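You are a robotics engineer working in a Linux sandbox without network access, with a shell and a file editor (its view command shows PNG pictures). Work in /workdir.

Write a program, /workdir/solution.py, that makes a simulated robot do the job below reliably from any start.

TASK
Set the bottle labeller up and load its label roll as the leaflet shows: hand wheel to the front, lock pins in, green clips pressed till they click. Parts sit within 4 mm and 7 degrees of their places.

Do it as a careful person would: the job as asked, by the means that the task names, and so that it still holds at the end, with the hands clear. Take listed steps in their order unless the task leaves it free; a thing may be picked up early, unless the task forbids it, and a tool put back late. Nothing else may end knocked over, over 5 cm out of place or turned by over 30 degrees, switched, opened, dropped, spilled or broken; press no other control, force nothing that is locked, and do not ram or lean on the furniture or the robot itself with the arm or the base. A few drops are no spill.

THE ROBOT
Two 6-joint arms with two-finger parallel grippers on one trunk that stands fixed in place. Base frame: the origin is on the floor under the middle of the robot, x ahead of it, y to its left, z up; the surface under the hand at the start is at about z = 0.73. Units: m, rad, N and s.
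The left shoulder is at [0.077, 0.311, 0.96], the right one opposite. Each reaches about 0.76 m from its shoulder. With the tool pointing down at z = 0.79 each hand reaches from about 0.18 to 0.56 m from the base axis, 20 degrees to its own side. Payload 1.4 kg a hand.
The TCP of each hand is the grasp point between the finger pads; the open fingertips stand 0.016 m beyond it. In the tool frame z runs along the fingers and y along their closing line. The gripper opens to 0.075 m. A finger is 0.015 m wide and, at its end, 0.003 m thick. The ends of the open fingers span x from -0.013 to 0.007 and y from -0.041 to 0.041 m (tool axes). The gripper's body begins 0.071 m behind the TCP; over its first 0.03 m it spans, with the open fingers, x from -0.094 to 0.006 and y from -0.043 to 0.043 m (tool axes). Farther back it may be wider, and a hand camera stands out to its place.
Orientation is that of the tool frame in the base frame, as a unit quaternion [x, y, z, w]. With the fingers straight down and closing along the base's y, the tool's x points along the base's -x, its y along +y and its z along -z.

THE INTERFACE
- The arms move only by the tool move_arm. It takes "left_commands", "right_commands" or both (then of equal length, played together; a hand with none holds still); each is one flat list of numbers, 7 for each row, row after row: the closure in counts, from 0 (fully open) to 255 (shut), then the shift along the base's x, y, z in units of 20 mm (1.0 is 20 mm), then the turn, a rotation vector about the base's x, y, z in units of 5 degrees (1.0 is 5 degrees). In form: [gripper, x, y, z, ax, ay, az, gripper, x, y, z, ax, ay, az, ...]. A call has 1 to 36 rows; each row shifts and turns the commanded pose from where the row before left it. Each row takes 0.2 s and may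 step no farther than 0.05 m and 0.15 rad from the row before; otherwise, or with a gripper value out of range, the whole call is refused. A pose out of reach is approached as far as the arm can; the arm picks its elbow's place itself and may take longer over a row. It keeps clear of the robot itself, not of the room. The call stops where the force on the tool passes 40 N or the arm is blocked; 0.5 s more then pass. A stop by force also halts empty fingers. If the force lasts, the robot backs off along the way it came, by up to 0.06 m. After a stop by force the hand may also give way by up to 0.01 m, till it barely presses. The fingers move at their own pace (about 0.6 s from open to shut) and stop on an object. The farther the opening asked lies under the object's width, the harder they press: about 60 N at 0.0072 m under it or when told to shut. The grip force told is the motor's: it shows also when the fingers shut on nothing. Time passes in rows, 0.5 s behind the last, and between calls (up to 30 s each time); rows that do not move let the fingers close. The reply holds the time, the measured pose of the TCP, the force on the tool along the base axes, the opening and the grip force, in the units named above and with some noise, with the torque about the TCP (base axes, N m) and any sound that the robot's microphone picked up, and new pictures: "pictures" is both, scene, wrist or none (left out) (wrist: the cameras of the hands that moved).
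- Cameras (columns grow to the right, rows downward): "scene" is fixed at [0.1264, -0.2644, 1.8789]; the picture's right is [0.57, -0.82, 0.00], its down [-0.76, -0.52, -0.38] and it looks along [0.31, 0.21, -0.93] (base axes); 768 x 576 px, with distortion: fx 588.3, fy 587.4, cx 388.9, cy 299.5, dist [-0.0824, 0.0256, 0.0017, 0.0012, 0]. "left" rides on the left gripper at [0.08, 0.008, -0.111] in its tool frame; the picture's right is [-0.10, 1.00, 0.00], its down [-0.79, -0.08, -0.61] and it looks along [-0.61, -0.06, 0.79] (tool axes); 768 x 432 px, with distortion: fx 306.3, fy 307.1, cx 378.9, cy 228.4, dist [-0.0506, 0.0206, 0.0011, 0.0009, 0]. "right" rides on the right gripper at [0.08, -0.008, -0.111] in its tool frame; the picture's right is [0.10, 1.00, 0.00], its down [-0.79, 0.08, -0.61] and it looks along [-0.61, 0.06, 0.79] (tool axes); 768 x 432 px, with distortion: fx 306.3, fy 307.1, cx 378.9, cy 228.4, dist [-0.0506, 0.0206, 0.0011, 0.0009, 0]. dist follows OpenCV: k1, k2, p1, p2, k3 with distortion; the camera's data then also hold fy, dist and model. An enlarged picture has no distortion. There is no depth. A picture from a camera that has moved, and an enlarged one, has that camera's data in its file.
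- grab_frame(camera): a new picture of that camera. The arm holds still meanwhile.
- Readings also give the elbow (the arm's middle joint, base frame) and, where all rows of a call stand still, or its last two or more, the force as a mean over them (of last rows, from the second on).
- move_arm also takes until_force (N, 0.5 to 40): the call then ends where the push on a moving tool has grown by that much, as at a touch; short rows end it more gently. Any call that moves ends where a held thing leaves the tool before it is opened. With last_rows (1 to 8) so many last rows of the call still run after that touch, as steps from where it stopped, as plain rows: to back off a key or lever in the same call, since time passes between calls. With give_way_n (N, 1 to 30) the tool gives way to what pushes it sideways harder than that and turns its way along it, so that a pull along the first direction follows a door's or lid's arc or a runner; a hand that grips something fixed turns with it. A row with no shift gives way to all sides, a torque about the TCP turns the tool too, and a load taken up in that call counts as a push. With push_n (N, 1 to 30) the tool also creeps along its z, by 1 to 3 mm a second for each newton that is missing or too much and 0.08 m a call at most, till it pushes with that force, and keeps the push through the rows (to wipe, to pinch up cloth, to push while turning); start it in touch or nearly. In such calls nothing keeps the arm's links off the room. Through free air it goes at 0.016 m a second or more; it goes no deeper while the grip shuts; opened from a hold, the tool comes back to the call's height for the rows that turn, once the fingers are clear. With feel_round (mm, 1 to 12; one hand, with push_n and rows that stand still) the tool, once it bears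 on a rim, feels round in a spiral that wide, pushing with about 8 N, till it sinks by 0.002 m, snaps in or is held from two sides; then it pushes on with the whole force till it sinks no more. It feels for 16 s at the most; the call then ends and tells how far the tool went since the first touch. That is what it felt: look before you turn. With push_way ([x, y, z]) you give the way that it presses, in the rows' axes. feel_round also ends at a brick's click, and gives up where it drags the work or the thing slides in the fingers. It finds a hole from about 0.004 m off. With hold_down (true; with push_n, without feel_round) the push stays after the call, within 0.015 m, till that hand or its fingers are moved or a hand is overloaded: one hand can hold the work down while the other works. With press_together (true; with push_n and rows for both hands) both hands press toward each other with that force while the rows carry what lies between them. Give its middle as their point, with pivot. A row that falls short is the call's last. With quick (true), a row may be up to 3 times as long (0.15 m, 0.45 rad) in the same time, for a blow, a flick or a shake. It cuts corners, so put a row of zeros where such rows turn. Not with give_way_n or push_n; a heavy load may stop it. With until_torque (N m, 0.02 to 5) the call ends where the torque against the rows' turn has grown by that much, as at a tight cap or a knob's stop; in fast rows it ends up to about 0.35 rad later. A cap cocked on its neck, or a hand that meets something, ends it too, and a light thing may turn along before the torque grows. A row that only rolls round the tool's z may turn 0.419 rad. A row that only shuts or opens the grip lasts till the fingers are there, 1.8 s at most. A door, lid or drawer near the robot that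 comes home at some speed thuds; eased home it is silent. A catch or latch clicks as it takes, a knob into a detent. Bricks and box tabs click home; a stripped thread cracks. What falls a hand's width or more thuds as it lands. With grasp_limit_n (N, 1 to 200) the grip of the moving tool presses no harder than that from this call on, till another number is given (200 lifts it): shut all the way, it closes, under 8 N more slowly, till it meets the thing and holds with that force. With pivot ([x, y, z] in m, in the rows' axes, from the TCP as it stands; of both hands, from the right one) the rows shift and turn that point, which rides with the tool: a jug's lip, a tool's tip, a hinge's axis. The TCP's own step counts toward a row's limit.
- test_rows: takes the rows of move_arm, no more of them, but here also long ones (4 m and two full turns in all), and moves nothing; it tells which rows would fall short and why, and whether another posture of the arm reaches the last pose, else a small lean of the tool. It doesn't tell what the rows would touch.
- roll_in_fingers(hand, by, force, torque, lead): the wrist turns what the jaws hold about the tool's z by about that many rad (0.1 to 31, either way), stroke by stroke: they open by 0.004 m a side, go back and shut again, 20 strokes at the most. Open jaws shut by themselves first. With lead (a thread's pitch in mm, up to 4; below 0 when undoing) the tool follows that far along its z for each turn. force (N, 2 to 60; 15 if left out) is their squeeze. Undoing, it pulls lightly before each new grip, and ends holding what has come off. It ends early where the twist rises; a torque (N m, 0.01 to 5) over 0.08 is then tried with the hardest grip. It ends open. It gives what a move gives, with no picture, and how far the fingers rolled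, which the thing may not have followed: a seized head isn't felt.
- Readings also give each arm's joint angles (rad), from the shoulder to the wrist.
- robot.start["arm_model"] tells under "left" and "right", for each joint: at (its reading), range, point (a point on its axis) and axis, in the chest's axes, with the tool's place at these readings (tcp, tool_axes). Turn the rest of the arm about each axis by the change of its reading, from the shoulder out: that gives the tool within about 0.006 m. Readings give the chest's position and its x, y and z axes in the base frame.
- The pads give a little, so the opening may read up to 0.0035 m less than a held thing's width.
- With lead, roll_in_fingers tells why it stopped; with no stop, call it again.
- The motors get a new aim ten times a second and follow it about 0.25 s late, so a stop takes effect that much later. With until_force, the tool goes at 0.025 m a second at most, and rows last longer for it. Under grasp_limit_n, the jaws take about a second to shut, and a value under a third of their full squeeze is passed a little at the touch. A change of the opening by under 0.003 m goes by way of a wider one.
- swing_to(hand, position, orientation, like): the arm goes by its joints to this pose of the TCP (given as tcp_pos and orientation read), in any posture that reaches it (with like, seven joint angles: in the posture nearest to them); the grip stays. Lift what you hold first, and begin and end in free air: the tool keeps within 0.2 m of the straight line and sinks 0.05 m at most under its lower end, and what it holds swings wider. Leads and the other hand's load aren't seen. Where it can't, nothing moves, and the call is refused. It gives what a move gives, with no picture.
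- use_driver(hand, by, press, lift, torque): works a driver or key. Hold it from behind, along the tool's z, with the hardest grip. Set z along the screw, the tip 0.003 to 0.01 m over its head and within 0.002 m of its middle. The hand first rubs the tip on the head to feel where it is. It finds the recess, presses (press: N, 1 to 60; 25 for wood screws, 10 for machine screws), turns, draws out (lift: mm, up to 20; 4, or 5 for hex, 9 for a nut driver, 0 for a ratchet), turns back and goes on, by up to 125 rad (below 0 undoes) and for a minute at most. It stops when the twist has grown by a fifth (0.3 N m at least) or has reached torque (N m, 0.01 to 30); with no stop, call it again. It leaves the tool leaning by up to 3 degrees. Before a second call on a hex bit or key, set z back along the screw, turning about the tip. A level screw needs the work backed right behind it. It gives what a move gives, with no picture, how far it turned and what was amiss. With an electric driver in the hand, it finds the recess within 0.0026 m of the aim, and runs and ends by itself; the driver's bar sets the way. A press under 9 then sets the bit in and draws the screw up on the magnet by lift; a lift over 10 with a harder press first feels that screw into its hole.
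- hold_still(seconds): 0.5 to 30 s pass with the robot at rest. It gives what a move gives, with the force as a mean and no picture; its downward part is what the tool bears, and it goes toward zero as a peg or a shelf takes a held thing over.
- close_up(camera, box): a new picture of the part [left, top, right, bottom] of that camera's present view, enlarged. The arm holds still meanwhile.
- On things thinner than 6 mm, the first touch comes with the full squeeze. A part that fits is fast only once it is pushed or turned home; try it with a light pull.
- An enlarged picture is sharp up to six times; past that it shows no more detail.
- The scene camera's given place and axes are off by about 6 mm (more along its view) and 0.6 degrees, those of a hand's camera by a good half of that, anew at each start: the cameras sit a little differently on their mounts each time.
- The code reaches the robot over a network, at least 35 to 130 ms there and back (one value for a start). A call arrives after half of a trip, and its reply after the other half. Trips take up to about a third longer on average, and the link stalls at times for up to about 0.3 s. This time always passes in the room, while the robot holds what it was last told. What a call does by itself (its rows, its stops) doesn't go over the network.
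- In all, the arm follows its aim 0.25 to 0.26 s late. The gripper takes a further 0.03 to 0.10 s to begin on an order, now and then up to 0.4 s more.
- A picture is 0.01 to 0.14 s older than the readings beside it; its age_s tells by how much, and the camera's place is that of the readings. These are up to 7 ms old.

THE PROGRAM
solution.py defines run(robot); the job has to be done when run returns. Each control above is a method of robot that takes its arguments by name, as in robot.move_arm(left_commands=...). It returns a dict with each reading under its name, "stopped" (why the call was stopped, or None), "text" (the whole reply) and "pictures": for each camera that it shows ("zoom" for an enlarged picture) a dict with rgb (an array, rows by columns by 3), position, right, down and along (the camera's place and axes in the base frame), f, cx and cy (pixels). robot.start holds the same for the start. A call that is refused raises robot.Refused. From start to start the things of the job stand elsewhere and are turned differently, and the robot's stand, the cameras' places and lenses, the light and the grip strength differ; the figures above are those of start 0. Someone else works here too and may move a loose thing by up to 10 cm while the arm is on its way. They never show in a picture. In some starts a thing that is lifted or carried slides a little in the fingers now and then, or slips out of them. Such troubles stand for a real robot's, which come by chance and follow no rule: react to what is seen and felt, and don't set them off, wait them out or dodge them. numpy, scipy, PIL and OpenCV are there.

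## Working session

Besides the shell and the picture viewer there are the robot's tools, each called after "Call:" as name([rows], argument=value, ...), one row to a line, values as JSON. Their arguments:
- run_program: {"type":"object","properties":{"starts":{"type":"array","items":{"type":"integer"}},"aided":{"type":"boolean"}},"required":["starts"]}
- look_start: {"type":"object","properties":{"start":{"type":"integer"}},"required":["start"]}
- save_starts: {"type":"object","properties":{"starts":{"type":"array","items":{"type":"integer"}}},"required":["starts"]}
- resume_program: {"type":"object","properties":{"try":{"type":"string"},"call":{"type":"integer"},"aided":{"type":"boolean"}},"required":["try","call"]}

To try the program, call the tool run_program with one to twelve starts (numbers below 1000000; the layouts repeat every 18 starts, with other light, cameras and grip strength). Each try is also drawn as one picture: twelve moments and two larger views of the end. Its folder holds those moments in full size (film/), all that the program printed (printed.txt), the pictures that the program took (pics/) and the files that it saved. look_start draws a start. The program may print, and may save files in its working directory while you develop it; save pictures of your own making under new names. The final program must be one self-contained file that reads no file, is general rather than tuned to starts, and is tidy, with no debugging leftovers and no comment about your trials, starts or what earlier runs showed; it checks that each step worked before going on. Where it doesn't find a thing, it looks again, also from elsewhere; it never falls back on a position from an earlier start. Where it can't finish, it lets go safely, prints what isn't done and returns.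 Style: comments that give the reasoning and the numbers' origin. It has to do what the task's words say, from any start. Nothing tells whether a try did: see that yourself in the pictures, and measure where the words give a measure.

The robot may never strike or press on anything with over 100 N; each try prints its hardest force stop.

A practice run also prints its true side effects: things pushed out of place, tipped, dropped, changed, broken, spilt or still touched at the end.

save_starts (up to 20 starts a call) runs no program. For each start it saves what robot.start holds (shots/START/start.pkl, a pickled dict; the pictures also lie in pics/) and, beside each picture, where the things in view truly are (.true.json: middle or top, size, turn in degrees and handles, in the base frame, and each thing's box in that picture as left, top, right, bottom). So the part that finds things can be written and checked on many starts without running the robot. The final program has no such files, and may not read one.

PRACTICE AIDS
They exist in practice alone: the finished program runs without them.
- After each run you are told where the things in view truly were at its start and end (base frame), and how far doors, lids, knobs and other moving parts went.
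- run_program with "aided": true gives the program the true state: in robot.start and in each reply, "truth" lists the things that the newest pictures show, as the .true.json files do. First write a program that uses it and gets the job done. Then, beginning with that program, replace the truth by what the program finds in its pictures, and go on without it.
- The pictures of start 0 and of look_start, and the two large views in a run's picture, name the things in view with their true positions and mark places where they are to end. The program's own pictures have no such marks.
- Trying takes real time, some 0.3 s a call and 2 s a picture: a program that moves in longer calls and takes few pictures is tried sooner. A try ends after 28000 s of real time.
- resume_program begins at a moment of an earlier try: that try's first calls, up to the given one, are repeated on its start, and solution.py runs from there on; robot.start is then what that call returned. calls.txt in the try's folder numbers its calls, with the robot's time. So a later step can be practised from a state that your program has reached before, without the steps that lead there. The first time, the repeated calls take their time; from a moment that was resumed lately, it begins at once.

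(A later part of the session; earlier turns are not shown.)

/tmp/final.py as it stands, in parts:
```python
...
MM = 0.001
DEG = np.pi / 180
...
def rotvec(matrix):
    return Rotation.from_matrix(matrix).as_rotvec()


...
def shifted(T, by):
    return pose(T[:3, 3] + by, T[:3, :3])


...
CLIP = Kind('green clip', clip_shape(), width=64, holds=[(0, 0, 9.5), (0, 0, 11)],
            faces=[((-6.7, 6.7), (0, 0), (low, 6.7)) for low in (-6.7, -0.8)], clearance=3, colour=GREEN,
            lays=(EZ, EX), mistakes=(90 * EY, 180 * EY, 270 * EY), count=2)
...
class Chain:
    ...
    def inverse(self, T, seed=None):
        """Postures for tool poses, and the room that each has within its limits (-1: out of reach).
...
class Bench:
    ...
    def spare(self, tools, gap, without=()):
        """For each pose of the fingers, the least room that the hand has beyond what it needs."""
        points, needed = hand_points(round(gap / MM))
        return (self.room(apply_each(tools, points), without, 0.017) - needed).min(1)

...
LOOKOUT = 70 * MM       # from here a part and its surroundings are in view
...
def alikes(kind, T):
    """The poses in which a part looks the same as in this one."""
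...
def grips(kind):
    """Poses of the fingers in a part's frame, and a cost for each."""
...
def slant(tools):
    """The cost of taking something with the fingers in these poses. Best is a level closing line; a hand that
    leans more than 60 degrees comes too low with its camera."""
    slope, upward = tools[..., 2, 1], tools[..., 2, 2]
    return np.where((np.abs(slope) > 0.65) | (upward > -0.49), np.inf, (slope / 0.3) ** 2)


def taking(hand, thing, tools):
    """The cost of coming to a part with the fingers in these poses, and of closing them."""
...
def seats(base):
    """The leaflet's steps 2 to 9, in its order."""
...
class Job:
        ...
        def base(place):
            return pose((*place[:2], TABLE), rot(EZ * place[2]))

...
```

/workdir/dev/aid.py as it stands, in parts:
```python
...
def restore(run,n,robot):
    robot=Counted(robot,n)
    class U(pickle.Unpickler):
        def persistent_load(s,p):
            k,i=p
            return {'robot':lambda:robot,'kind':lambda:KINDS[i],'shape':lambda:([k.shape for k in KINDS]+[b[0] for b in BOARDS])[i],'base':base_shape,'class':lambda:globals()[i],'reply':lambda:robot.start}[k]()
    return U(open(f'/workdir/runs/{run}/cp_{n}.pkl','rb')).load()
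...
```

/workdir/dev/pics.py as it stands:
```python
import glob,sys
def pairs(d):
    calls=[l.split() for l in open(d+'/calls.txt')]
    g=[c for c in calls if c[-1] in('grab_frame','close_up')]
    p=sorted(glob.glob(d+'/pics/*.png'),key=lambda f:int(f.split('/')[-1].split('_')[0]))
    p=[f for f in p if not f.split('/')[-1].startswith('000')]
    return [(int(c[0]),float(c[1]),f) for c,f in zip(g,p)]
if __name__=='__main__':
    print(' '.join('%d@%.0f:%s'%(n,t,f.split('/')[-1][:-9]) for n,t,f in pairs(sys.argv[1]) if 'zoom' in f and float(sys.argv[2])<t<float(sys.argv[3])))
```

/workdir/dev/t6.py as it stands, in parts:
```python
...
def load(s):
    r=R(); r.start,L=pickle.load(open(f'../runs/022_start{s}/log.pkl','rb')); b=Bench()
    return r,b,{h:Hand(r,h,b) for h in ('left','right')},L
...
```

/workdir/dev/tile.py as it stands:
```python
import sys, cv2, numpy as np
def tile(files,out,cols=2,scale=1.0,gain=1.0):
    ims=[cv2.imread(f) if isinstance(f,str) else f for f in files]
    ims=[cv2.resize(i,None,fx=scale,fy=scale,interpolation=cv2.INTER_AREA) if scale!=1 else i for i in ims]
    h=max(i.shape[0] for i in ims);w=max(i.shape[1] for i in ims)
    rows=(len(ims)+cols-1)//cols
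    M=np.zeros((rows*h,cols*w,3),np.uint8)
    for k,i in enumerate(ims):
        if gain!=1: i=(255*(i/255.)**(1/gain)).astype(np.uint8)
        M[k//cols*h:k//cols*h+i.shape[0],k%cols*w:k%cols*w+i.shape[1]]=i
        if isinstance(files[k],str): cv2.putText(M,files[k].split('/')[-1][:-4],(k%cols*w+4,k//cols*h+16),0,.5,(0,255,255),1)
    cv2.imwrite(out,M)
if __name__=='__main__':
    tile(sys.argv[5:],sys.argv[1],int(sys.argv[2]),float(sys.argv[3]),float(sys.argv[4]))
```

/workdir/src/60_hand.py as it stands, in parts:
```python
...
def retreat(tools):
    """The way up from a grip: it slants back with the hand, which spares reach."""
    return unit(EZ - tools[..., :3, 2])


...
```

```bash
cd /workdir && cat src/55_bench.py; grep -n "CLIP" -A6 src/30_parts.py
```

```text
# ---------------------------------------------------------------------------------------------
# The bench: what stands where, and what room that leaves a hand
# ---------------------------------------------------------------------------------------------

TABLE = 0.73                            # its given height; all heights are reckoned from the labeller on it
DOWN = np.diag([-1.0, 1, -1])           # the tool pointing down, closing along y
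PAD = np.array([-2, 0, 8]) * MM         # the point between the pads that is laid on a part
TIP, TIP_WIDTH = 16 * MM * EZ, 12 * MM  # of the fingers


@lru_cache(maxsize=None)
def hand_points(gap):
    """Points on a hand that is open by so many mm, in the tool frame, and the room that each one needs:
    1 mm, and what a tilt of 3.5 degrees about the pads adds."""
    edges = finger_shape(gap).edges[::4, :3]
    half = gap / 2 + 24
    blocks = [([-72, -half, -60], [7, half, -53]), ([-94, -half, -101], [7, half, -69]),        # slides, body
              ([-50, -45, -200], [50, 45, -101]), ([55, -24, -135], [100, 24, -98])]           # wrist, camera
    grids = [np.stack(np.meshgrid(*np.linspace(a, b, 5).T), -1).reshape(-1, 3) * MM for a, b in blocks]
    points = np.vstack([edges, *grids])
    return points, 1 * MM + 0.06 * np.linalg.norm((points - PAD)[:, ::2], axis=1)


def upright(kind, T, like):
    """A round part's pose, turned about its axis to be as near to another as can be."""
    if kind.axis is None:
        return T
    return pose(T[:3, 3], turn_between(like[:3, :3] @ kind.axis, T[:3, :3] @ kind.axis) @ like[:3, :3])


def box_of(shape, T):
    """The corners of a box round a shape."""
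    return apply(T, shape.middle + shape.half * list(product((-1, 1), repeat=3)))


def grid(x, y, step):
    """Points on the table within these spans."""
    return np.stack(np.meshgrid(np.arange(*x, step), np.arange(*y, step), [TABLE]), -1).reshape(-1, 3)


class Thing(Body):
    """One of the loose parts."""

    def __init__(self, kind, T):
        super().__init__(kind.shape, T, 1.5 * MM)
        self.kind = kind
        self.fitted = False     # it is part of the labeller now


class Bench:
    """What is known of the table: the labeller's base, the two boards and the parts."""
    # Behind the labeller stand a basket and the leaflet; the hands keep out of this space (mm).
    BACK = Shape().block((165, 400), (-150, 220), (0, 110)).block((215, 400), (-600, -150), (0, 110))
    FRONT = 0.235       # from the labeller's middle to the table's edge

    def __init__(self):
        self.base, self.boards, self.things = None, [], []
        self.lost = set()       # the kinds of which a part has gone missing
        self.seat = None        # the one that is being filled
        self.misses = []        # poses of the fingers at which they failed to take a part

    def lose(self, thing):
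        self.things.remove(thing)
        self.lost.add(thing.kind)

    def landmarks(self):
        return [self.base, *self.boards] if self.base else []

    def labeller(self):
        return [self.base, *(thing for thing in self.things if thing.fitted and thing.kind is PLATE)]

    def bodies(self, without=()):
        return [body for body in (*self.landmarks(), *self.things) if body not in without]

    def obstacles(self, without=()):
        return [*self.bodies(without), Body(self.BACK, self.base.T)] if self.base else []

    def missing(self):
        """The kinds of which not all are found. What stands in holders comes with its board."""
        awaited = [kind for _, parts in self.missing_boards() for kind, _ in parts]
        found = [thing.kind for thing in self.things]
        return [kind for kind in KINDS if kind not in awaited and found.count(kind) < kind.count]

    def missing_boards(self):
        return [(shape, parts) for shape, parts in BOARDS if all(board.shape is not shape for board in self.boards)]

    def floor(self, points):
        """The points, set down on the table or on the board that lies there."""
        points = np.array(points) * (1, 1, 0) + TABLE * EZ
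        for body in self.landmarks():
            on = (np.abs(apply(inv(body.T), points) - body.shape.middle) < body.shape.half - 3 * MM)[:, :2].all(1)
            points[on, 2] = TABLE + (DECK if body is self.base else BOARD) * MM
        return points

    @staticmethod
    def lies_on(thing, board):
        return not thing.fitted and (np.abs(apply(inv(board.T), thing.T[:3, 3])) < board.shape.half)[:2].all()

    def room(self, points, without, reach):
        """How far each point is from the table and the things, as far as that is within the reach."""
        flat = points.reshape(-1, 3)
        x, y, z = np.ascontiguousarray(flat.T)
        room = np.minimum(z - TABLE, reach)
        for body in self.obstacles(without):
            box = box_of(body.shape, body.T)
            low, high = box.min(0) - reach, box.max(0) + reach
            near = np.flatnonzero((z < high[2]) & (low[0] < x) & (x < high[0]) & (low[1] < y) & (y < high[1]))
            if len(near):
                room[near] = np.minimum(room[near], body.shape.distance(apply(inv(body.T), flat[near])))
        return room.reshape(points.shape[:-1])

    def has_room(self, thing, T):
        """Could the part lie like this, a centimetre from other things and from the table's front edge?"""
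        points = apply(T, np.vstack([thing.shape.corners, thing.shape.filling])) * (1, 1, 0) + (TABLE + 5 * MM) * EZ
        return apply(inv(self.base.T), points)[:, 0].min() > 0.01 - self.FRONT and self.gaps(points, thing).min() > 0.01

    def gaps(self, points, thing):
        """From each point to the nearest body other than this thing."""
        return np.min([body.shape.distance(apply(inv(body.T), points)) for body in self.bodies([thing])], axis=0)

    def free_spots(self, thing):
        """Places on the strip in front of the labeller, whose base ends at 85 mm; the roomiest first."""
        x = -0.1 - np.clip(thing.shape.half.max(), 0.04, 0.06)
        spots = apply(self.base.T, [(x, y, 0) for y in np.linspace(-0.15, 0.15, 5)])
        return spots[np.argsort(0.1 * np.abs(spots[:, 1]) - self.gaps(spots + 5 * MM * EZ, thing))]

    def spare(self, tools, gap, without=()):
        """For each pose of the fingers, the least room that the hand has beyond what it needs."""
        points, needed = hand_points(round(gap / MM))
        return (self.room(apply_each(tools, points), without, 0.017) - needed).min(1)

    def unsunk(self, view, kind, T, slack=0):
        """One view tells distance poorly. What seems sunk into the floor is in truth nearer to the camera."""
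        corners, ray = apply(T, kind.shape.corners), view.camera[:3, 3] - T[:3, 3]
        return shifted(T, ray / ray[2] * max(np.max(self.floor(corners)[:, 2] - corners[:, 2]) - slack, 0))

    def inspect(self, view, thing, doubt, least=View.FAIR_SHARE, seen=0.25, in_passing=False):
        """Correct a lying part's pose. Returns the share of its edges that match, 0 if that is less than
        `least`, or None if less of it than `seen` is in view."""
        kind, others = thing.kind, self.bodies([thing])
        if view.seen(thing, others) < seen:
            return None
        if kind is PEEL and thing.T[2, 2] > 0.9:
            # It is seen edge on, which tells little of its height and tilt; but what it stands on fixes them.
            doubt = narrowed(doubt, spread((50, 50, 0.5), (50, 0.3, 50), thing.T[:3, :3]))
        # Each way round is scored by its matching samples less the wrong ones; the known way has a small lead.
        # A look in passing is too poor to tell the ways apart.
        fits, certain = [], in_passing or thing.fitted or self.seat and self.seat.contains(thing.T)
        for turn in [np.eye(4), *(() if certain else kind.mistakes)]:
            body = thing.at(thing.T @ turn)
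            if kind in self.lost or thing.T[2, :3] @ body.T[2, :3] > 0.5:       # only what was lost may be overturned
                motion, _, share, count = view.fit([body], doubt, others)
                fits.append(((share - 0.6 - 0.05 * bool(fits)) * count, motion, share, body))
        note('ways', [round(f[0]) for f in fits])
        _, motion, share, body = max(fits, key=lambda row: row[0])
        T = upright(kind, motion @ body.T, body.T)
        note('sight', kind.name, share, 'seen', view.seen(thing.at(T), others), 'tint',
             *(view.tint(thing.at(T), others, c) for c in (kind.colour or WHITE, WHITE)), T[:3, 3] / MM,
             difference(T, thing.T) / np.repeat([MM, DEG], 3))
        if share > least:
            thing.T = self.unsunk(view, kind, T, 0.7 * MM)
        return share if share > least else 0

    def find_boards(self, view):
        """The boards lie beside the labeller, roughly square to it."""
        for shape, parts in self.missing_boards():
            places = grid(self.base.T[0, 3] + np.array([-0.15, 0.1]), view.camera[1, 3] + np.array([-0.25, 0.25]),
                          0.008)
            rests = [pose(rotation=self.base.T[:3, :3] @ rot(EZ * yaw * DEG)) for yaw in range(-20, 21, 4)]
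            T = view.locate(shape, rests, places, spread((6, 6, 0.5), (0.1, 0.1, 2)), self.bodies(), blur=5)
            if T is not None:
                self.boards.append(Body(shape, T))
                # What lies on it was taken to lie on the table, and so farther away: it is looked for again.
                self.things = [thing for thing in self.things if not self.lies_on(thing, self.boards[-1])]
                self.things += [Thing(kind, T @ pose(np.array(place) * MM)) for kind, place in parts]

    def follow_boards(self, view):
        """The boards lie loose and get nudged, and the parts on them go along."""
        nudge = spread((1.5, 1.5, 0.01), (0.01, 0.01, 0.4))
        for board in self.boards:
            motion, _, share, count = view.refine([board], nudge, self.bodies([board]))
            if share > view.FAIR_SHARE and count > 150:
                for thing in self.things:
                    if self.lies_on(thing, board):
                        thing.T = motion @ thing.T
                board.T = motion @ board.T

    def candidates(self, view, kind):
        """Where in the view a part of this kind may lie, the likeliest poses first."""
        picture, eye = view.pictures[0], view.camera[:3, 3]
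        # From the table's front edge to the basket, and as far to the sides as a picture is sharp enough.
        places = self.floor(grid(self.base.T[0, 3] + np.array([-0.25, 0.165]), eye[1] + np.array([-0.24, 0.24]), 0.005))
        middles = places + min(kind.shape.half) * EZ
        likely = view.clear(middles, ())
        if kind.colour:         # within 3 cm, for the middle may be a hole
            away = cv2.distanceTransform((~picture.mask(kind.colour)).astype(np.uint8), cv2.DIST_L2, 3)
            seen = apply(inv(view.camera), middles[likely])
            columns, rows = picture.project(seen).astype(int).T
            likely[likely] = away[rows, columns] < 0.03 * picture.focal[0] / seen[:, 2]
        doubt = spread((4, 4, 2.5), (3, 3, 5))
        guesses = view.seek(kind.shape, kind.rests(), places[likely])
        if self.seat and self.seat.kind is kind:        # it may have fallen into its seat, or part of the way
            guesses += [self.seat.at(short) for short in np.arange(0, self.seat.mouth[0], 10)]
        # The right colour inside the outline adds about 0.2 to a score.
        least = 0.75 if kind.shape.edges[:, 12].any() else 0.62
        chosen = []
        for score, T in view.rank(kind.shape, guesses, doubt, self.bodies()):
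            if score > least and all(np.linalg.norm(difference(T, other) * Chain.LEVER) > 0.03 for other in chosen):
                chosen.append(T)
        return [self.unsunk(view, kind, T, 1 * MM) for T in chosen[:4]]

    def overlaps(self, thing):
        """Would the part be inside something else? The shapes have no bores, so a shaft doesn't count."""
        points = apply(thing.T, thing.shape.filling)
        others = self.obstacles([self.base] if self.seat and self.seat.threads(thing.T) else [])
        return any(np.mean(body.shape.distance(apply(inv(body.T), points)) < 0) > 0.25 for body in others)


187:CLIP = Kind('green clip', clip_shape(), width=64, holds=[(0, 0, 9.5), (0, 0, 11)],
188-            faces=[((-6.7, 6.7), (0, 0), (low, 6.7)) for low in (-6.7, -0.8)], clearance=3, colour=GREEN,
189-            lays=(EZ, EX), mistakes=(90 * EY, 180 * EY, 270 * EY), count=2)
190-DISC = Kind('guide disc', reel_shape([(3.7, 34)], [12.6], YELLOW), width=68, holds=[(-3.5, 0, 0)],
191-            faces=round_face(3, 9), clearance=3.5, colour=YELLOW, axis=EX, lift=18, ups=(EZ, EX), lays=(EX,), count=2)
192-ROLL = Kind('label roll', reel_shape([(19.8, 28.1)], [12.6, 15.1]), width=56, holds=[(-6, 0, 0)],
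193-            faces=round_face(6, 7), clearance=8, colour=TEAL, axis=EX, ups=(EZ, EX), tints={TEAL: 0.05, WHITE: 0.12})
--
198:KINDS = ORANGE_ROLLER, SPOOL, CLIP, DISC, PIN, BLACK_ROLLER, ROLL, PLATE, PEEL      # the easiest to see first
199-
200-# The boards, each with the parts that stand in its holders.
201-BOARD = 8       # thickness
202-BOARDS = ((roller_board_shape(), [*((PLATE, (*place, BOARD + 27.5)) for place in PLATE_HOLDERS),
203-                                  (PEEL, (*PEEL_HOLDER, BOARD + 18))]),
204-          (reel_board_shape(), [*((DISC, (*place, BOARD + 34)) for place in DISC_HOLDERS),
```

```bash
cd /workdir && cat src/50_arm.py | sed -n 1,140p; sed -n 1,30p dev/t31.py
```

```text
# ---------------------------------------------------------------------------------------------
# Arms: kinematics, and moves that allow for the joints' friction
# ---------------------------------------------------------------------------------------------

class Chain:
    """Kinematics from the robot's arm model, for many postures at once."""
    JOINTS = [0, 1, 3, 4, 5, 6]     # the model's third joint is fixed
    LEVER = np.array([1, 1, 1, 0.2, 0.2, 0.2])      # m a radian: weighs turns against shifts
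    MIDDLE = np.array([0, 0.4, 1.7, 0.9, 1.6, 0])   # a posture with the hand over the table
    # With a straighter elbow the tool strays centimetres from its readings; from EASY on it keeps to them.
    STRAIGHTEST, EASY = 0.65, 1.15
    # The robot won't bring a hand near its own crossbar or shoulder. These balls (x, y, z in the tool's frame
    # and radius) and the sizes in `clearance` match what test_rows tells to 5 mm.
    BALLS = np.array([(-44, 0, -240, 49), (-44, 0, -166, 49), (-44, 0, -120, 89), (-44, 0, -70, 89),
                      (74, 0, -115, 47)]) * MM

    def __init__(self, model, tcp):
        self.at, self.limits, point, axis = (np.array(model[key], float)[self.JOINTS]
                                             for key in ('at', 'range', 'point', 'axis'))
        self.limits[2, 0] = self.STRAIGHTEST
        self.point = point + np.array(tcp) - model['tcp']
        self.axis = unit(axis)
        self.cross = np.array([skew(a) for a in self.axis])
        self.tool = pose(tcp, Rotation.from_matrix(np.transpose(model['tool_axes'])).as_matrix())

    def forward(self, q):
        """Tool poses and Jacobians."""
        turn = (np.asarray(q) - self.at)[..., None, None]
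        links = np.zeros((*turn.shape[:-2], 4, 4))
        links[..., :3, :3] = np.eye(3) + np.sin(turn) * self.cross + (1 - np.cos(turn)) * (self.cross @ self.cross)
        links[..., :3, 3] = self.point - (links[..., :3, :3] @ self.point[..., None])[..., 0]
        links[..., 3, 3] = 1
        for k in range(1, 6):
            links[..., k, :, :] = links[..., k - 1, :, :] @ links[..., k, :, :]
        T = links[..., 5, :, :] @ self.tool
        axes = (links[..., :3, :3] @ self.axis[..., None])[..., 0]
        points = (links[..., :3, :3] @ self.point[..., None])[..., 0] + links[..., :3, 3]
        J = np.concatenate([np.cross(axes, T[..., None, :3, 3] - points), axes], -1)
        return T, J.swapaxes(-1, -2)

    def clearance(self, T):
        """The distance between the hand and the robot's body."""
        balls = apply_each(T, self.BALLS[:, :3])
        crossbar = np.linalg.norm(np.maximum(np.abs(balls - 0.818 * EZ) - (0.146, 0.394, 0.011), 0), axis=-1)
        shoulder = np.linalg.norm(balls - self.point[0] - 0.058 * EZ, axis=-1) - 0.049
        return (np.minimum(crossbar, shoulder) - self.BALLS[:, 3]).min(-1)

    def inverse(self, T, seed=None):
        """Postures for tool poses, and the room that each has within its limits (-1: out of reach).
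        A centimetre to the robot's body counts like 0.06 rad to a joint's limit."""
        shape, T = np.shape(T)[:-2], np.reshape(T, (-1, 4, 4))
        q = np.broadcast_to(self.MIDDLE if seed is None else seed, (len(T), 6)).copy()
        if seed is None:
            out = T[:, :3, 3] - self.point[0]
            q[:, 0] = self.axis[0, 2] * np.arctan2(out[:, 1], out[:, 0])
        miss, live = np.zeros_like(q), np.arange(len(T))
        for _ in range(30):         # damped Newton steps
            F, J = self.forward(q[live])
            R = T[live, :3, :3] @ F[:, :3, :3].swapaxes(1, 2)
            sine = (R - R.swapaxes(1, 2))[:, [2, 0, 1], [1, 2, 0]]
            angle = np.arctan2(np.linalg.norm(sine, axis=1), np.einsum('nii->n', R) - 1)
            miss[live] = np.hstack([T[live, :3, 3] - F[:, :3, 3], unit(sine) * angle[:, None]]) * self.LEVER
            J = J * self.LEVER[:, None]
            Jt = J.swapaxes(1, 2)
            step = np.linalg.solve(Jt @ J + 1e-5 * np.eye(6), Jt @ miss[live, :, None])[..., 0]
            step *= np.minimum(1, 0.5 / np.abs(step).max(1, keepdims=True, initial=1e-9))
            before = q[live]
            q[live] = np.clip(before + step, *self.limits.T)
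            live = live[np.abs(q[live] - before).max(1) > 1e-4]
            if not len(live):
                break
        room = np.minimum(np.minimum(q - self.limits[:, 0], self.limits[:, 1] - q).min(1), 6 * self.clearance(T))
        return q.reshape(*shape, 6), np.where(np.abs(miss).max(1) < 3e-4, room, -1).reshape(shape)


class Arm:
    """A joint is a soft spring with dry friction: it stays put until its aim is a dead band away, and then
    trails the aim by that much. Slow ramps make it jump, but short kicks move it by a few mrad."""
    BAND = np.array([8, 28, 14, 26, 18, 15]) * 1e-3         # rad, measured in slow moves to and fro
    KICK = np.array([13, 45, 27, 39, 31, 26]) * 1e-3        # rad; one row of this just starts a joint
    SCATTER = np.array([1, 3, 3.5, 3, 1.5, 2]) * 1e-3       # rad, of the step that a kick gives
    STIFFNESS = np.array([80, 80, 80, 10, 10, 10])          # N m a radian, measured by pressing on the table
    SUBSETS = (np.arange(1, 64)[:, None] >> np.arange(6)) % 2       # every choice of joints to kick
    # In dead bands, row by row: the sideways joints and the upright ones take turns, and each sums to nothing.
    SHAKE = np.array([(1, 0, 0, 0, -1, 1), (0, 0.3, -0.5, 1, 0, 0), (-1, 0, 0, 0, 1, -1), (0, -0.3, 0.5, -1, 0, 0),
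                      (1, 0, 0, 0, -1, -1), (0, 0.3, -0.5, 1, 0, 0), (-1, 0, 0, 0, 1, 1), (0, -0.3, 0.5, -1, 0, 0)])
    SPAN = 0.0752       # m between the open fingers

    def __init__(self, robot, side):
        self.robot, self.side = robot, side
        self.chain = Chain(robot.start['arm_model'][side], robot.start[side + '_tcp_pos'])
        self.closure = 0
        self.snapped = False            # the microphone has picked up a clip's snap
        self.read(robot.start)
        self.aim = self.q.copy()
        self.sag = np.zeros(6)          # aim less angle in the middle of the dead band
        self.kick = self.KICK.copy()

    def read(self, reply):
        """The angles come in steps of 1 mrad; the TCP's reading, in 0.1 mm, refines them."""
        self.reply = reply
        q = np.array(reply[self.side + '_joint angles'])[Chain.JOINTS]
        T, J = self.chain.forward(q)
        miss = reply[self.side + '_tcp_pos'] - T[:3, 3]
        self.q = q + J[:3].T @ np.linalg.solve(J[:3] @ J[:3].T + 0.05 * np.eye(3), miss)
        self.T, self.J = self.chain.forward(self.q)
        self.gap = reply[self.side + '_finger_gap']

    def call(self, control, **arguments):
        try:
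            reply = getattr(self.robot, control)(**arguments)
        except self.robot.Refused as refusal:
            raise Mishap('%s was refused: %s' % (control, refusal))
        self.snapped |= 'snap' in str(reply.get('heard'))
        return reply

    def play(self, aims):
        """Send the joints through these aims, one a row, or more rows where a step comes near to a row's limit
        of 0.05 m and 0.15 rad. Returns whether all rows were played."""
        path = [self.aim]
        for aim in aims:
            aim = np.clip(aim, *(self.chain.limits + (0.01, -0.01)).T)
            speed = self.chain.forward(np.linspace(path[-1], aim, 9))[1] @ (aim - path[-1])
            count = int(np.max(np.linalg.norm(speed.reshape(-1, 2, 3), axis=2) / (0.045, 0.14))) + 1
            path += list(np.linspace(path[-1], aim, count + 1)[1:])
        poses = self.chain.forward(path)[0]
        rows = [[self.closure, *difference(b, a) / np.repeat([20 * MM, 5 * DEG], 3)] for a, b in zip(poses, poses[1:])]
        for first in range(0, len(rows), 36):
            commands = {self.side + '_commands': np.ravel(rows[first:first + 36]).tolist()}
            self.read(self.call('move_arm', **commands, pictures='none'))
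            self.aim = path[min(first + 36, len(rows))]
            if self.reply['stopped'] or 'out of reach' in self.reply['text']:
                self.start_afresh()
                return False
        return True

    def start_afresh(self):
        """A stop sets the robot's aim back to the arm. A pose out of reach leaves it at an unknown place
        nearby, and as rows are relative, all later aims would be off: so it is set outright."""
        self.aim, self.sag = self.q.copy(), np.zeros(6)
from lib import *
class R: pass
r=R(); r.start=pickle.load(open(f'../shots/1/start.pkl','rb')); j=Job(r)
h=j.hands[0]; np.set_printoptions(precision=2)
for bx,by in ((0.47,0.075),(0.52,0.025),(0.52,-0.025),(0.52,-0.075),(0.52,-0.125)):
  for sx in (0.056,-0.056):
    top=np.array([bx+sx,by-0.103,0.8045]); out=[]
    for lean in (25,30,35,40,45):
        Rm=rot(-EY*lean*DEG)@DOWN; tip=TIP+TIP_WIDTH/2*EX
        out.append('%d: %s'%(lean,np.array([h.chain.inverse(pose(top+z*MM*EZ-Rm@tip,Rm))[0][2] for z in (30,22,0)])))
    print(bx,by,sx,*out)
```

View /workdir/runs/041_start163/film.png

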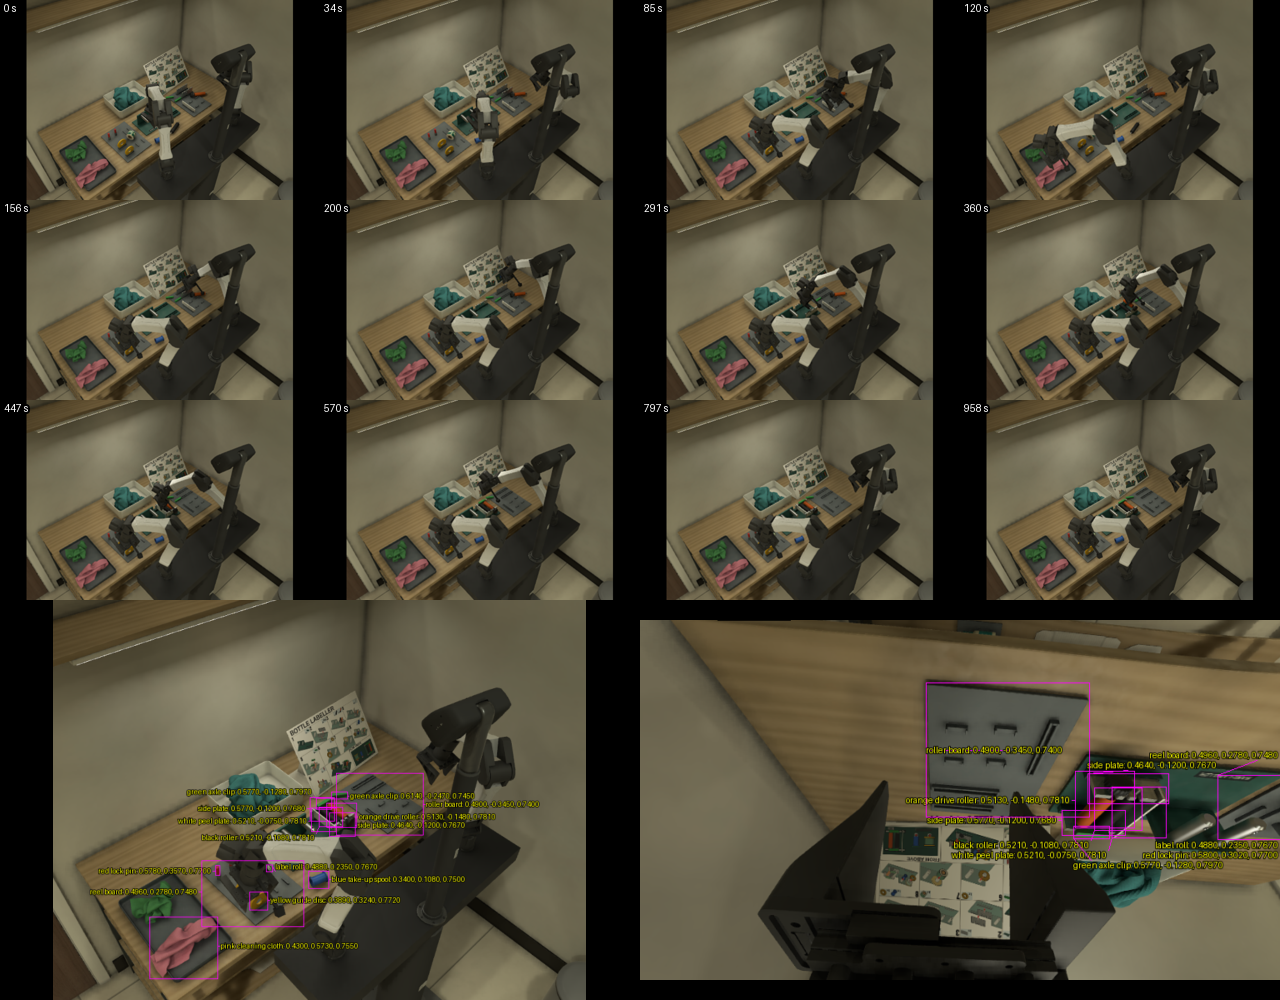

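```bash
cd /workdir/dev && cat lib.py | head -20 && cat > t33.py <<'E'
from lib import *
class R: start=pickle.load(open('../shots/1/start.pkl','rb')); Refused=Exception
j=restore('041_start163',312,R())
b=j.bench; h=j.hands[0]; h.held=None
np.set_printoptions(precision=2)
S=seats(b.base.T); seat=S[6]
print('base',b.base.T[:3,3])
clips=[t for t in b.things if t.kind is CLIP]
for t in clips: print(t.T[:3,3],rotvec(t.T[:3,:3])/DEG)
thing=max(clips,key=lambda t:t.T[0,3]); b.things.remove(min(clips,key=lambda t:t.T[0,3]))
holds,cost=grips(CLIP); poses=alikes(CLIP,thing.T)
for P in poses:
  for H,c in zip(holds,cost):
    T=P@H
    if not np.isfinite(slant(T)): continue
    sp=[b.spare(shifted(T,s*LOOKOUT*retreat(T))[None],70,[thing])[0]/MM for s in (0,.12,.25,.4,1)]
    qs=[h.chain.inverse(shifted(T,s*LOOKOUT*retreat(T))) for s in (0,.4,1)]
    if qs[0][1]>-0.5: print(c,'z',T[:3,2],'spare',np.array(sp),'room',np.array([x[1] for x in qs]),'elbow',np.array([x[0][2] for x in qs]),'q',qs[0][0],taking(h,thing,T[None]))
E
python3 t33.py
```

```text
import glob,os,pickle,json,sys
_G=globals()
for f in sorted(glob.glob('/workdir/src/[0-9]*.py')):
    exec(compile(open(f).read(),f,'exec'),_G)
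np.set_printoptions(precision=2,suppress=True,linewidth=200)
from tile import tile
def draw(view,bodies,others=(),k=0,scale=1,img=None,col=(0,255,255),gain=1.3):
    p=view.pictures[k]
    if img is None:
        img=(255*(p.rgb[:,:,::-1]/255.)**(1/gain)).astype(np.uint8)
        img=cv2.resize(img,None,fx=scale,fy=scale,interpolation=cv2.INTER_CUBIC)
    m=view._marks(p,bodies,np.eye(4),others,3,3000)
    for u in m.pixel:
        cv2.circle(img,tuple(np.round(((u+.5)*scale-.5)*16).astype(int)),10,col,-1,cv2.LINE_AA,4)
    return img
def loadpic(path):
    d=json.load(open(path[:-4]+'.json')); d['rgb']=cv2.imread(path)[:,:,::-1]; return Picture(d)
exec(open('/workdir/dev/aid.py').read())
QUIET=[True]
def note(*a):
base [ 0.52 -0.02  0.73]
[ 0.63 -0.25  0.74] [  1.7    9.69 136.25]
[ 0.56 -0.27  0.74] [-0.17 -0.68  1.04]
3.0 z [ 0.36 -0.49 -0.8 ] spare [-4572.61 -4564.65 -4556.02 -4546.07 -4506.27] room [0.07 0.09 0.06] elbow [0.72 0.74 0.71] q [0.22 1.29 0.72 0.83 2.16 0.85] [inf]
3.0 z [ 0.41 -0.53 -0.74] spare [-4572.59 -4564.75 -4556.26 -4546.46 -4507.27] room [0.25 0.27 0.26] elbow [0.9  0.92 0.91] q [0.24 1.22 0.9  0.66 2.23 0.83] [inf]
3.0 z [ 0.46 -0.57 -0.68] spare [-4572.57 -4564.87 -4556.53 -4546.9  -4508.39] room [0.39 0.41 0.42] elbow [1.04 1.06 1.07] q [0.26 1.18 1.04 0.51 2.3  0.81] [inf]
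3.0 z [ 0.51 -0.6  -0.62] spare [-4572.55 -4565.   -4556.82 -4547.38 -4509.63] room [0.5  0.53 0.54] elbow [1.15 1.18 1.19] q [0.28 1.14 1.15 0.36 2.37 0.77] [inf]
3.0 z [ 0.55 -0.63 -0.55] spare [-4572.53 -4565.14 -4557.14 -4547.91 -4510.98] room [0.6  0.63 0.64] elbow [1.25 1.28 1.3 ] q [0.3  1.13 1.25 0.21 2.44 0.73] [inf]
3.0 z [ 0.36 -0.49 -0.8 ] spare [-4566.76 -4558.8  -4550.18 -4540.23 -4500.42] room [0.06 0.07 0.04] elbow [0.71 0.72 0.69] q [0.22 1.29 0.71 0.85 2.16 0.85] [inf]
3.0 z [ 0.41 -0.53 -0.74] spare [-4566.74 -4558.91 -4550.41 -4540.62 -4501.42] room [0.24 0.26 0.24] elbow [0.89 0.91 0.89] q [0.24 1.22 0.89 0.68 2.23 0.83] [inf]
3.0 z [ 0.46 -0.57 -0.68] spare [-4566.72 -4559.02 -4550.68 -4541.05 -4502.54] room [0.38 0.4  0.4 ] elbow [1.03 1.05 1.05] q [0.26 1.17 1.03 0.53 2.3  0.81] [inf]
3.0 z [ 0.51 -0.6  -0.62] spare [-4566.7  -4559.15 -4550.97 -4541.53 -4503.78] room [0.49 0.52 0.53] elbow [1.14 1.17 1.18] q [0.28 1.13 1.14 0.38 2.37 0.77] [inf]
3.0 z [ 0.55 -0.63 -0.55] spare [-4566.68 -4559.3  -4551.29 -4542.06 -4505.14] room [0.59 0.62 0.64] elbow [1.24 1.27 1.29] q [0.3  1.12 1.24 0.22 2.44 0.73] [inf]
0.0 z [ 0.36 -0.49 -0.8 ] spare [-4567.56 -4559.6  -4550.98 -4541.03 -4501.23] room [0.05 0.06 0.03] elbow [0.7  0.71 0.68] q [0.22 1.3  0.7  0.85 2.16 0.85] [inf]
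0.0 z [ 0.41 -0.53 -0.74] spare [-4567.66 -4559.83 -4551.33 -4541.54 -4502.34] room [0.23 0.25 0.24] elbow [0.88 0.9  0.89] q [0.24 1.22 0.88 0.68 2.23 0.83] [inf]
0.0 z [ 0.46 -0.57 -0.68] spare [-4567.68 -4559.98 -4551.63 -4542.01 -4503.5 ] room [0.37 0.39 0.4 ] elbow [1.02 1.04 1.05] q [0.26 1.17 1.02 0.53 2.3  0.8 ] [inf]
0.0 z [ 0.51 -0.6  -0.62] spare [-4567.61 -4560.06 -4551.88 -4542.44 -4504.69] room [0.49 0.51 0.53] elbow [1.14 1.16 1.18] q [0.28 1.14 1.14 0.38 2.37 0.77] [inf]
0.0 z [ 0.55 -0.63 -0.55] spare [-4567.46 -4560.07 -4552.07 -4542.84 -4505.91] room [0.59 0.62 0.64] elbow [1.24 1.27 1.29] q [0.3  1.12 1.24 0.22 2.44 0.72] [inf]
0.4 z [ 0.36 -0.49 -0.8 ] spare [-4566.08 -4558.12 -4549.49 -4539.54 -4499.74] room [0.04 0.06 0.02] elbow [0.69 0.71 0.67] q [0.22 1.29 0.69 0.85 2.16 0.85] [inf]
0.4 z [ 0.41 -0.53 -0.74] spare [-4566.18 -4558.34 -4549.85 -4540.05 -4500.86] room [0.23 0.25 0.24] elbow [0.88 0.9  0.89] q [0.24 1.22 0.88 0.69 2.23 0.83] [inf]
0.4 z [ 0.46 -0.57 -0.68] spare [-4566.19 -4558.49 -4550.15 -4540.52 -4502.01] room [0.37 0.39 0.39] elbow [1.02 1.04 1.04] q [0.26 1.17 1.02 0.53 2.3  0.8 ] [inf]
0.4 z [ 0.51 -0.6  -0.62] spare [-4566.12 -4558.57 -4550.39 -4540.95 -4503.2 ] room [0.49 0.51 0.52] elbow [1.14 1.16 1.17] q [0.28 1.14 1.14 0.38 2.37 0.77] [inf]
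0.4 z [ 0.55 -0.63 -0.55] spare [-4565.97 -4558.58 -4550.58 -4541.35 -4504.42] room [0.59 0.62 0.64] elbow [1.24 1.27 1.29] q [0.3  1.12 1.24 0.22 2.44 0.72] [inf]
3.0 z [ 0.36 -0.49 -0.8 ] spare [-4572.61 -4564.65 -4556.02 -4546.07 -4506.27] room [0.07 0.09 0.06] elbow [0.72 0.74 0.71] q [0.22 1.29 0.72 0.83 2.16 0.85] [inf]
3.0 z [ 0.41 -0.53 -0.74] spare [-4572.59 -4564.75 -4556.26 -4546.46 -4507.27] room [0.25 0.27 0.26] elbow [0.9  0.92 0.91] q [0.24 1.22 0.9  0.66 2.23 0.83] [inf]
3.0 z [ 0.46 -0.57 -0.68] spare [-4572.57 -4564.87 -4556.53 -4546.9  -4508.39] room [0.39 0.41 0.42] elbow [1.04 1.06 1.07] q [0.26 1.18 1.04 0.51 2.3  0.81] [inf]
3.0 z [ 0.51 -0.6  -0.62] spare [-4572.55 -4565.   -4556.82 -4547.38 -4509.63] room [0.5  0.53 0.54] elbow [1.15 1.18 1.19] q [0.28 1.14 1.15 0.36 2.37 0.77] [inf]
3.0 z [ 0.55 -0.63 -0.55] spare [-4572.53 -4565.14 -4557.14 -4547.91 -4510.98] room [0.6  0.63 0.64] elbow [1.25 1.28 1.3 ] q [0.3  1.13 1.25 0.21 2.44 0.73] [inf]
3.0 z [ 0.36 -0.49 -0.8 ] spare [-4566.76 -4558.8  -4550.18 -4540.23 -4500.42] room [0.06 0.07 0.04] elbow [0.71 0.72 0.69] q [0.22 1.29 0.71 0.85 2.16 0.85] [inf]
3.0 z [ 0.41 -0.53 -0.74] spare [-4566.74 -4558.91 -4550.41 -4540.62 -4501.42] room [0.24 0.26 0.24] elbow [0.89 0.91 0.89] q [0.24 1.22 0.89 0.68 2.23 0.83] [inf]
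3.0 z [ 0.46 -0.57 -0.68] spare [-4566.72 -4559.02 -4550.68 -4541.05 -4502.54] room [0.38 0.4  0.4 ] elbow [1.03 1.05 1.05] q [0.26 1.17 1.03 0.53 2.3  0.81] [inf]
3.0 z [ 0.51 -0.6  -0.62] spare [-4566.7  -4559.15 -4550.97 -4541.53 -4503.78] room [0.49 0.52 0.53] elbow [1.14 1.17 1.18] q [0.28 1.13 1.14 0.38 2.37 0.77] [inf]
3.0 z [ 0.55 -0.63 -0.55] spare [-4566.68 -4559.3  -4551.29 -4542.06 -4505.14] room [0.59 0.62 0.64] elbow [1.24 1.27 1.29] q [0.3  1.12 1.24 0.22 2.44 0.73] [inf]
```

```bash
cd /workdir/dev && sed -i 's/\[None\],70,/[None],70*MM,/' t33.py && sed -i 's/if qs\[0\]\[1\]>-0.5:/if qs[0][1]>-0.5 and c<1:/' t33.py && python3 t33.py; cat > t34.py <<'E'
from lib import *
class R: start=pickle.load(open('../shots/1/start.pkl','rb')); Refused=Exception
for n in (47,93,155,200,265,312,362):
  j=restore('041_start163',n,R())
  for t in j.bench.things:
    if t.kind is CLIP and t.T[0,3]>.6: print(n,t.T[:3,3]/MM,Rotation.from_matrix(t.T[:3,:3]).as_euler('ZYX',degrees=True), t.T[2,:3])
E
python3 t34.py; python3 pics.py ../runs/041_start163 560 640
```

```text
base [ 0.52 -0.02  0.73]
[ 0.63 -0.25  0.74] [  1.7    9.69 136.25]
[ 0.56 -0.27  0.74] [-0.17 -0.68  1.04]
0.0 z [ 0.36 -0.49 -0.8 ] spare [-20.17 -18.13 -10.72  -1.39   3.14] room [0.05 0.06 0.03] elbow [0.7  0.71 0.68] q [0.22 1.3  0.7  0.85 2.16 0.85] [inf]
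0.0 z [ 0.41 -0.53 -0.74] spare [-19.88 -21.49 -22.83 -13.47   3.14] room [0.23 0.25 0.24] elbow [0.88 0.9  0.89] q [0.24 1.22 0.88 0.68 2.23 0.83] [inf]
0.0 z [ 0.46 -0.57 -0.68] spare [-20.5  -22.25 -23.57 -19.61   3.14] room [0.37 0.39 0.4 ] elbow [1.02 1.04 1.05] q [0.26 1.17 1.02 0.53 2.3  0.8 ] [inf]
0.0 z [ 0.51 -0.6  -0.62] spare [-22.09 -20.64 -23.07 -22.11  -7.22] room [0.49 0.51 0.53] elbow [1.14 1.16 1.18] q [0.28 1.14 1.14 0.38 2.37 0.77] [inf]
0.0 z [ 0.55 -0.63 -0.55] spare [-22.7  -21.15 -20.1  -20.01 -21.07] room [0.59 0.62 0.64] elbow [1.24 1.27 1.29] q [0.3  1.12 1.24 0.22 2.44 0.72] [inf]
0.4 z [ 0.36 -0.49 -0.8 ] spare [-19.29 -16.99  -9.3   -0.25   3.14] room [0.04 0.06 0.02] elbow [0.69 0.71 0.67] q [0.22 1.29 0.69 0.85 2.16 0.85] [inf]
0.4 z [ 0.41 -0.53 -0.74] spare [-20.2  -21.98 -22.   -11.98   3.14] room [0.23 0.25 0.24] elbow [0.88 0.9  0.89] q [0.24 1.22 0.88 0.69 2.23 0.83] [inf]
0.4 z [ 0.46 -0.57 -0.68] spare [-20.61 -22.15 -22.07 -20.38   3.14] room [0.37 0.39 0.39] elbow [1.02 1.04 1.04] q [0.26 1.17 1.02 0.53 2.3  0.8 ] [inf]
0.4 z [ 0.51 -0.6  -0.62] spare [-21.76 -20.07 -21.98 -20.66  -5.73] room [0.49 0.51 0.52] elbow [1.14 1.16 1.17] q [0.28 1.14 1.14 0.38 2.37 0.77] [inf]
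0.4 z [ 0.55 -0.63 -0.55] spare [-21.21 -21.87 -21.04 -20.98 -19.58] room [0.59 0.62 0.64] elbow [1.24 1.27 1.29] q [0.3  1.12 1.24 0.22 2.44 0.72] [inf]
47 [ 629.1 -243.6  741.5] [135.4   1.9   8.2] [-0.   0.1  1. ]
93 [ 629.7 -243.6  741.5] [135.1   1.9   8.2] [-0.   0.1  1. ]
155 [ 627.7 -243.7  741.5] [135.1   1.9   8.2] [-0.   0.1  1. ]
200 [ 628.4 -243.3  741.5] [135.1   1.9   8.2] [-0.   0.1  1. ]
265 [ 628.8 -244.1  741.5] [134.8   1.9   8.2] [-0.   0.1  1. ]
312 [ 626.3 -247.3  742.1] [136.6   1.6   7.5] [-0.   0.1  1. ]
377@603:418
```

```bash
cd /workdir/dev && sed -i 's/(47,93,155,200,265,312,362)/(377,383,389,395,401)/' t34.py && python3 t34.py; cat pics.py; ls ../runs/041_start163/pics | tail -30; sed -n 404,416p ../runs/041_start163/log.txt; grep -n "def clip_shape" -A14 ../src/30_parts.py
```

```text
import glob,sys
def pairs(d):
    calls=[l.split() for l in open(d+'/calls.txt')]
    g=[c for c in calls if c[-1] in('grab_frame','close_up')]
    p=sorted(glob.glob(d+'/pics/*.png'),key=lambda f:int(f.split('/')[-1].split('_')[0]))
    p=[f for f in p if not f.split('/')[-1].startswith('000')]
    return [(int(c[0]),float(c[1]),f) for c,f in zip(g,p)]
if __name__=='__main__':
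    print(' '.join('%d@%.0f:%s'%(n,t,f.split('/')[-1][:-9]) for n,t,f in pairs(sys.argv[1]) if 'zoom' in f and float(sys.argv[2])<t<float(sys.argv[3])))
451_right.json
451_right.png
452_right.json
452_right.png
453_zoom.json
453_zoom.png
455_right.json
455_right.png
458_right.json
458_right.png
459_right.json
459_right.png
460_zoom.json
460_zoom.png
462_right.json
462_right.png
464_right.json
464_right.png
465_right.json
465_right.png
466_zoom.json
466_zoom.png
469_right.json
469_right.png
471_right.json
471_right.png
472_right.json
472_right.png
473_zoom.json
473_zoom.png
route front clip inf None front clip
MISHAP front clip the green clip lies so that no hand can take it
== checkpoint m_front_clip call 362 t 537.50 cpu 188 07:20:21
bearings 0.84 762 [ -4.5 -15.2   0.3  -0.3  -0.5  -0. ]
bearings 0.82 749 [-2.8 13.5 -5.3 -0.2 -0.6 -0.2]
bearings 0.72 713 [ 1.7 -3.8 -2.4  0.  -0.2  0.2]
bearings 0.84 721 [ 2.4  0.7 -3.7 -0.2 -0.2 -0.2]
bearings 0.80 701 [ 0.3 -0.7 -6.9  0.1 -0.7 -0.2]
ways [75, 3, -68, -81]
sight green clip 0.86 seen 0.83 tint 0.97 0.07 [ 626.1 -243.8  744.1] [ 1.4  0.9 -0.8  1.6  2.1  4.3]
FOUND green clip [ 624.9 -244.   745. ] TRUE
route front clip inf None front clip
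MISHAP front clip the green clip lies so that no hand can take it
86:def clip_shape():
87-    """A bar with two skirts; a seam shows where they meet."""
88-    half = [(7.4, 7.4), (-7.5, 7.4), (-7.5, 4.5), (-0.5, 4.5)]
89-    shape = Shape().prism(half + [(z, -x) for z, x in half[::-1]], 1, (-32, 32), GREEN)
90-    for side in (-1, 1):
91-        shape.line((side * 7.4, -32, -0.5), (side * 7.4, 32, -0.5), side * EX, side * EX)
92-        shape.block((side * 4.5, side * 7.4), (-32, 32), (-7.5, 7.4))
93-    return shape.block((-7.4, 7.4), (-32, 32), (-0.5, 7.4))
94-
95-
96-def mirrored(half):
97-    """A whole profile from its rear half."""
98-    return [(-x, radius) for x, radius in half[::-1]] + half
99-
100-
```

```bash
cd /workdir && python3 dev/tile.py /tmp/a.png 2 1 1.5 runs/041_start163/pics/41[78]_*.png runs/041_start163/pics/47[23]_*.png; ls runs/041_start163/pics/41*
```

```text
runs/041_start163/pics/410_left.json
runs/041_start163/pics/410_left.png
runs/041_start163/pics/412_left.json
runs/041_start163/pics/412_left.png
runs/041_start163/pics/416_right.json
runs/041_start163/pics/416_right.png
runs/041_start163/pics/417_right.json
runs/041_start163/pics/417_right.png
runs/041_start163/pics/418_zoom.json
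runs/041_start163/pics/418_zoom.png
```

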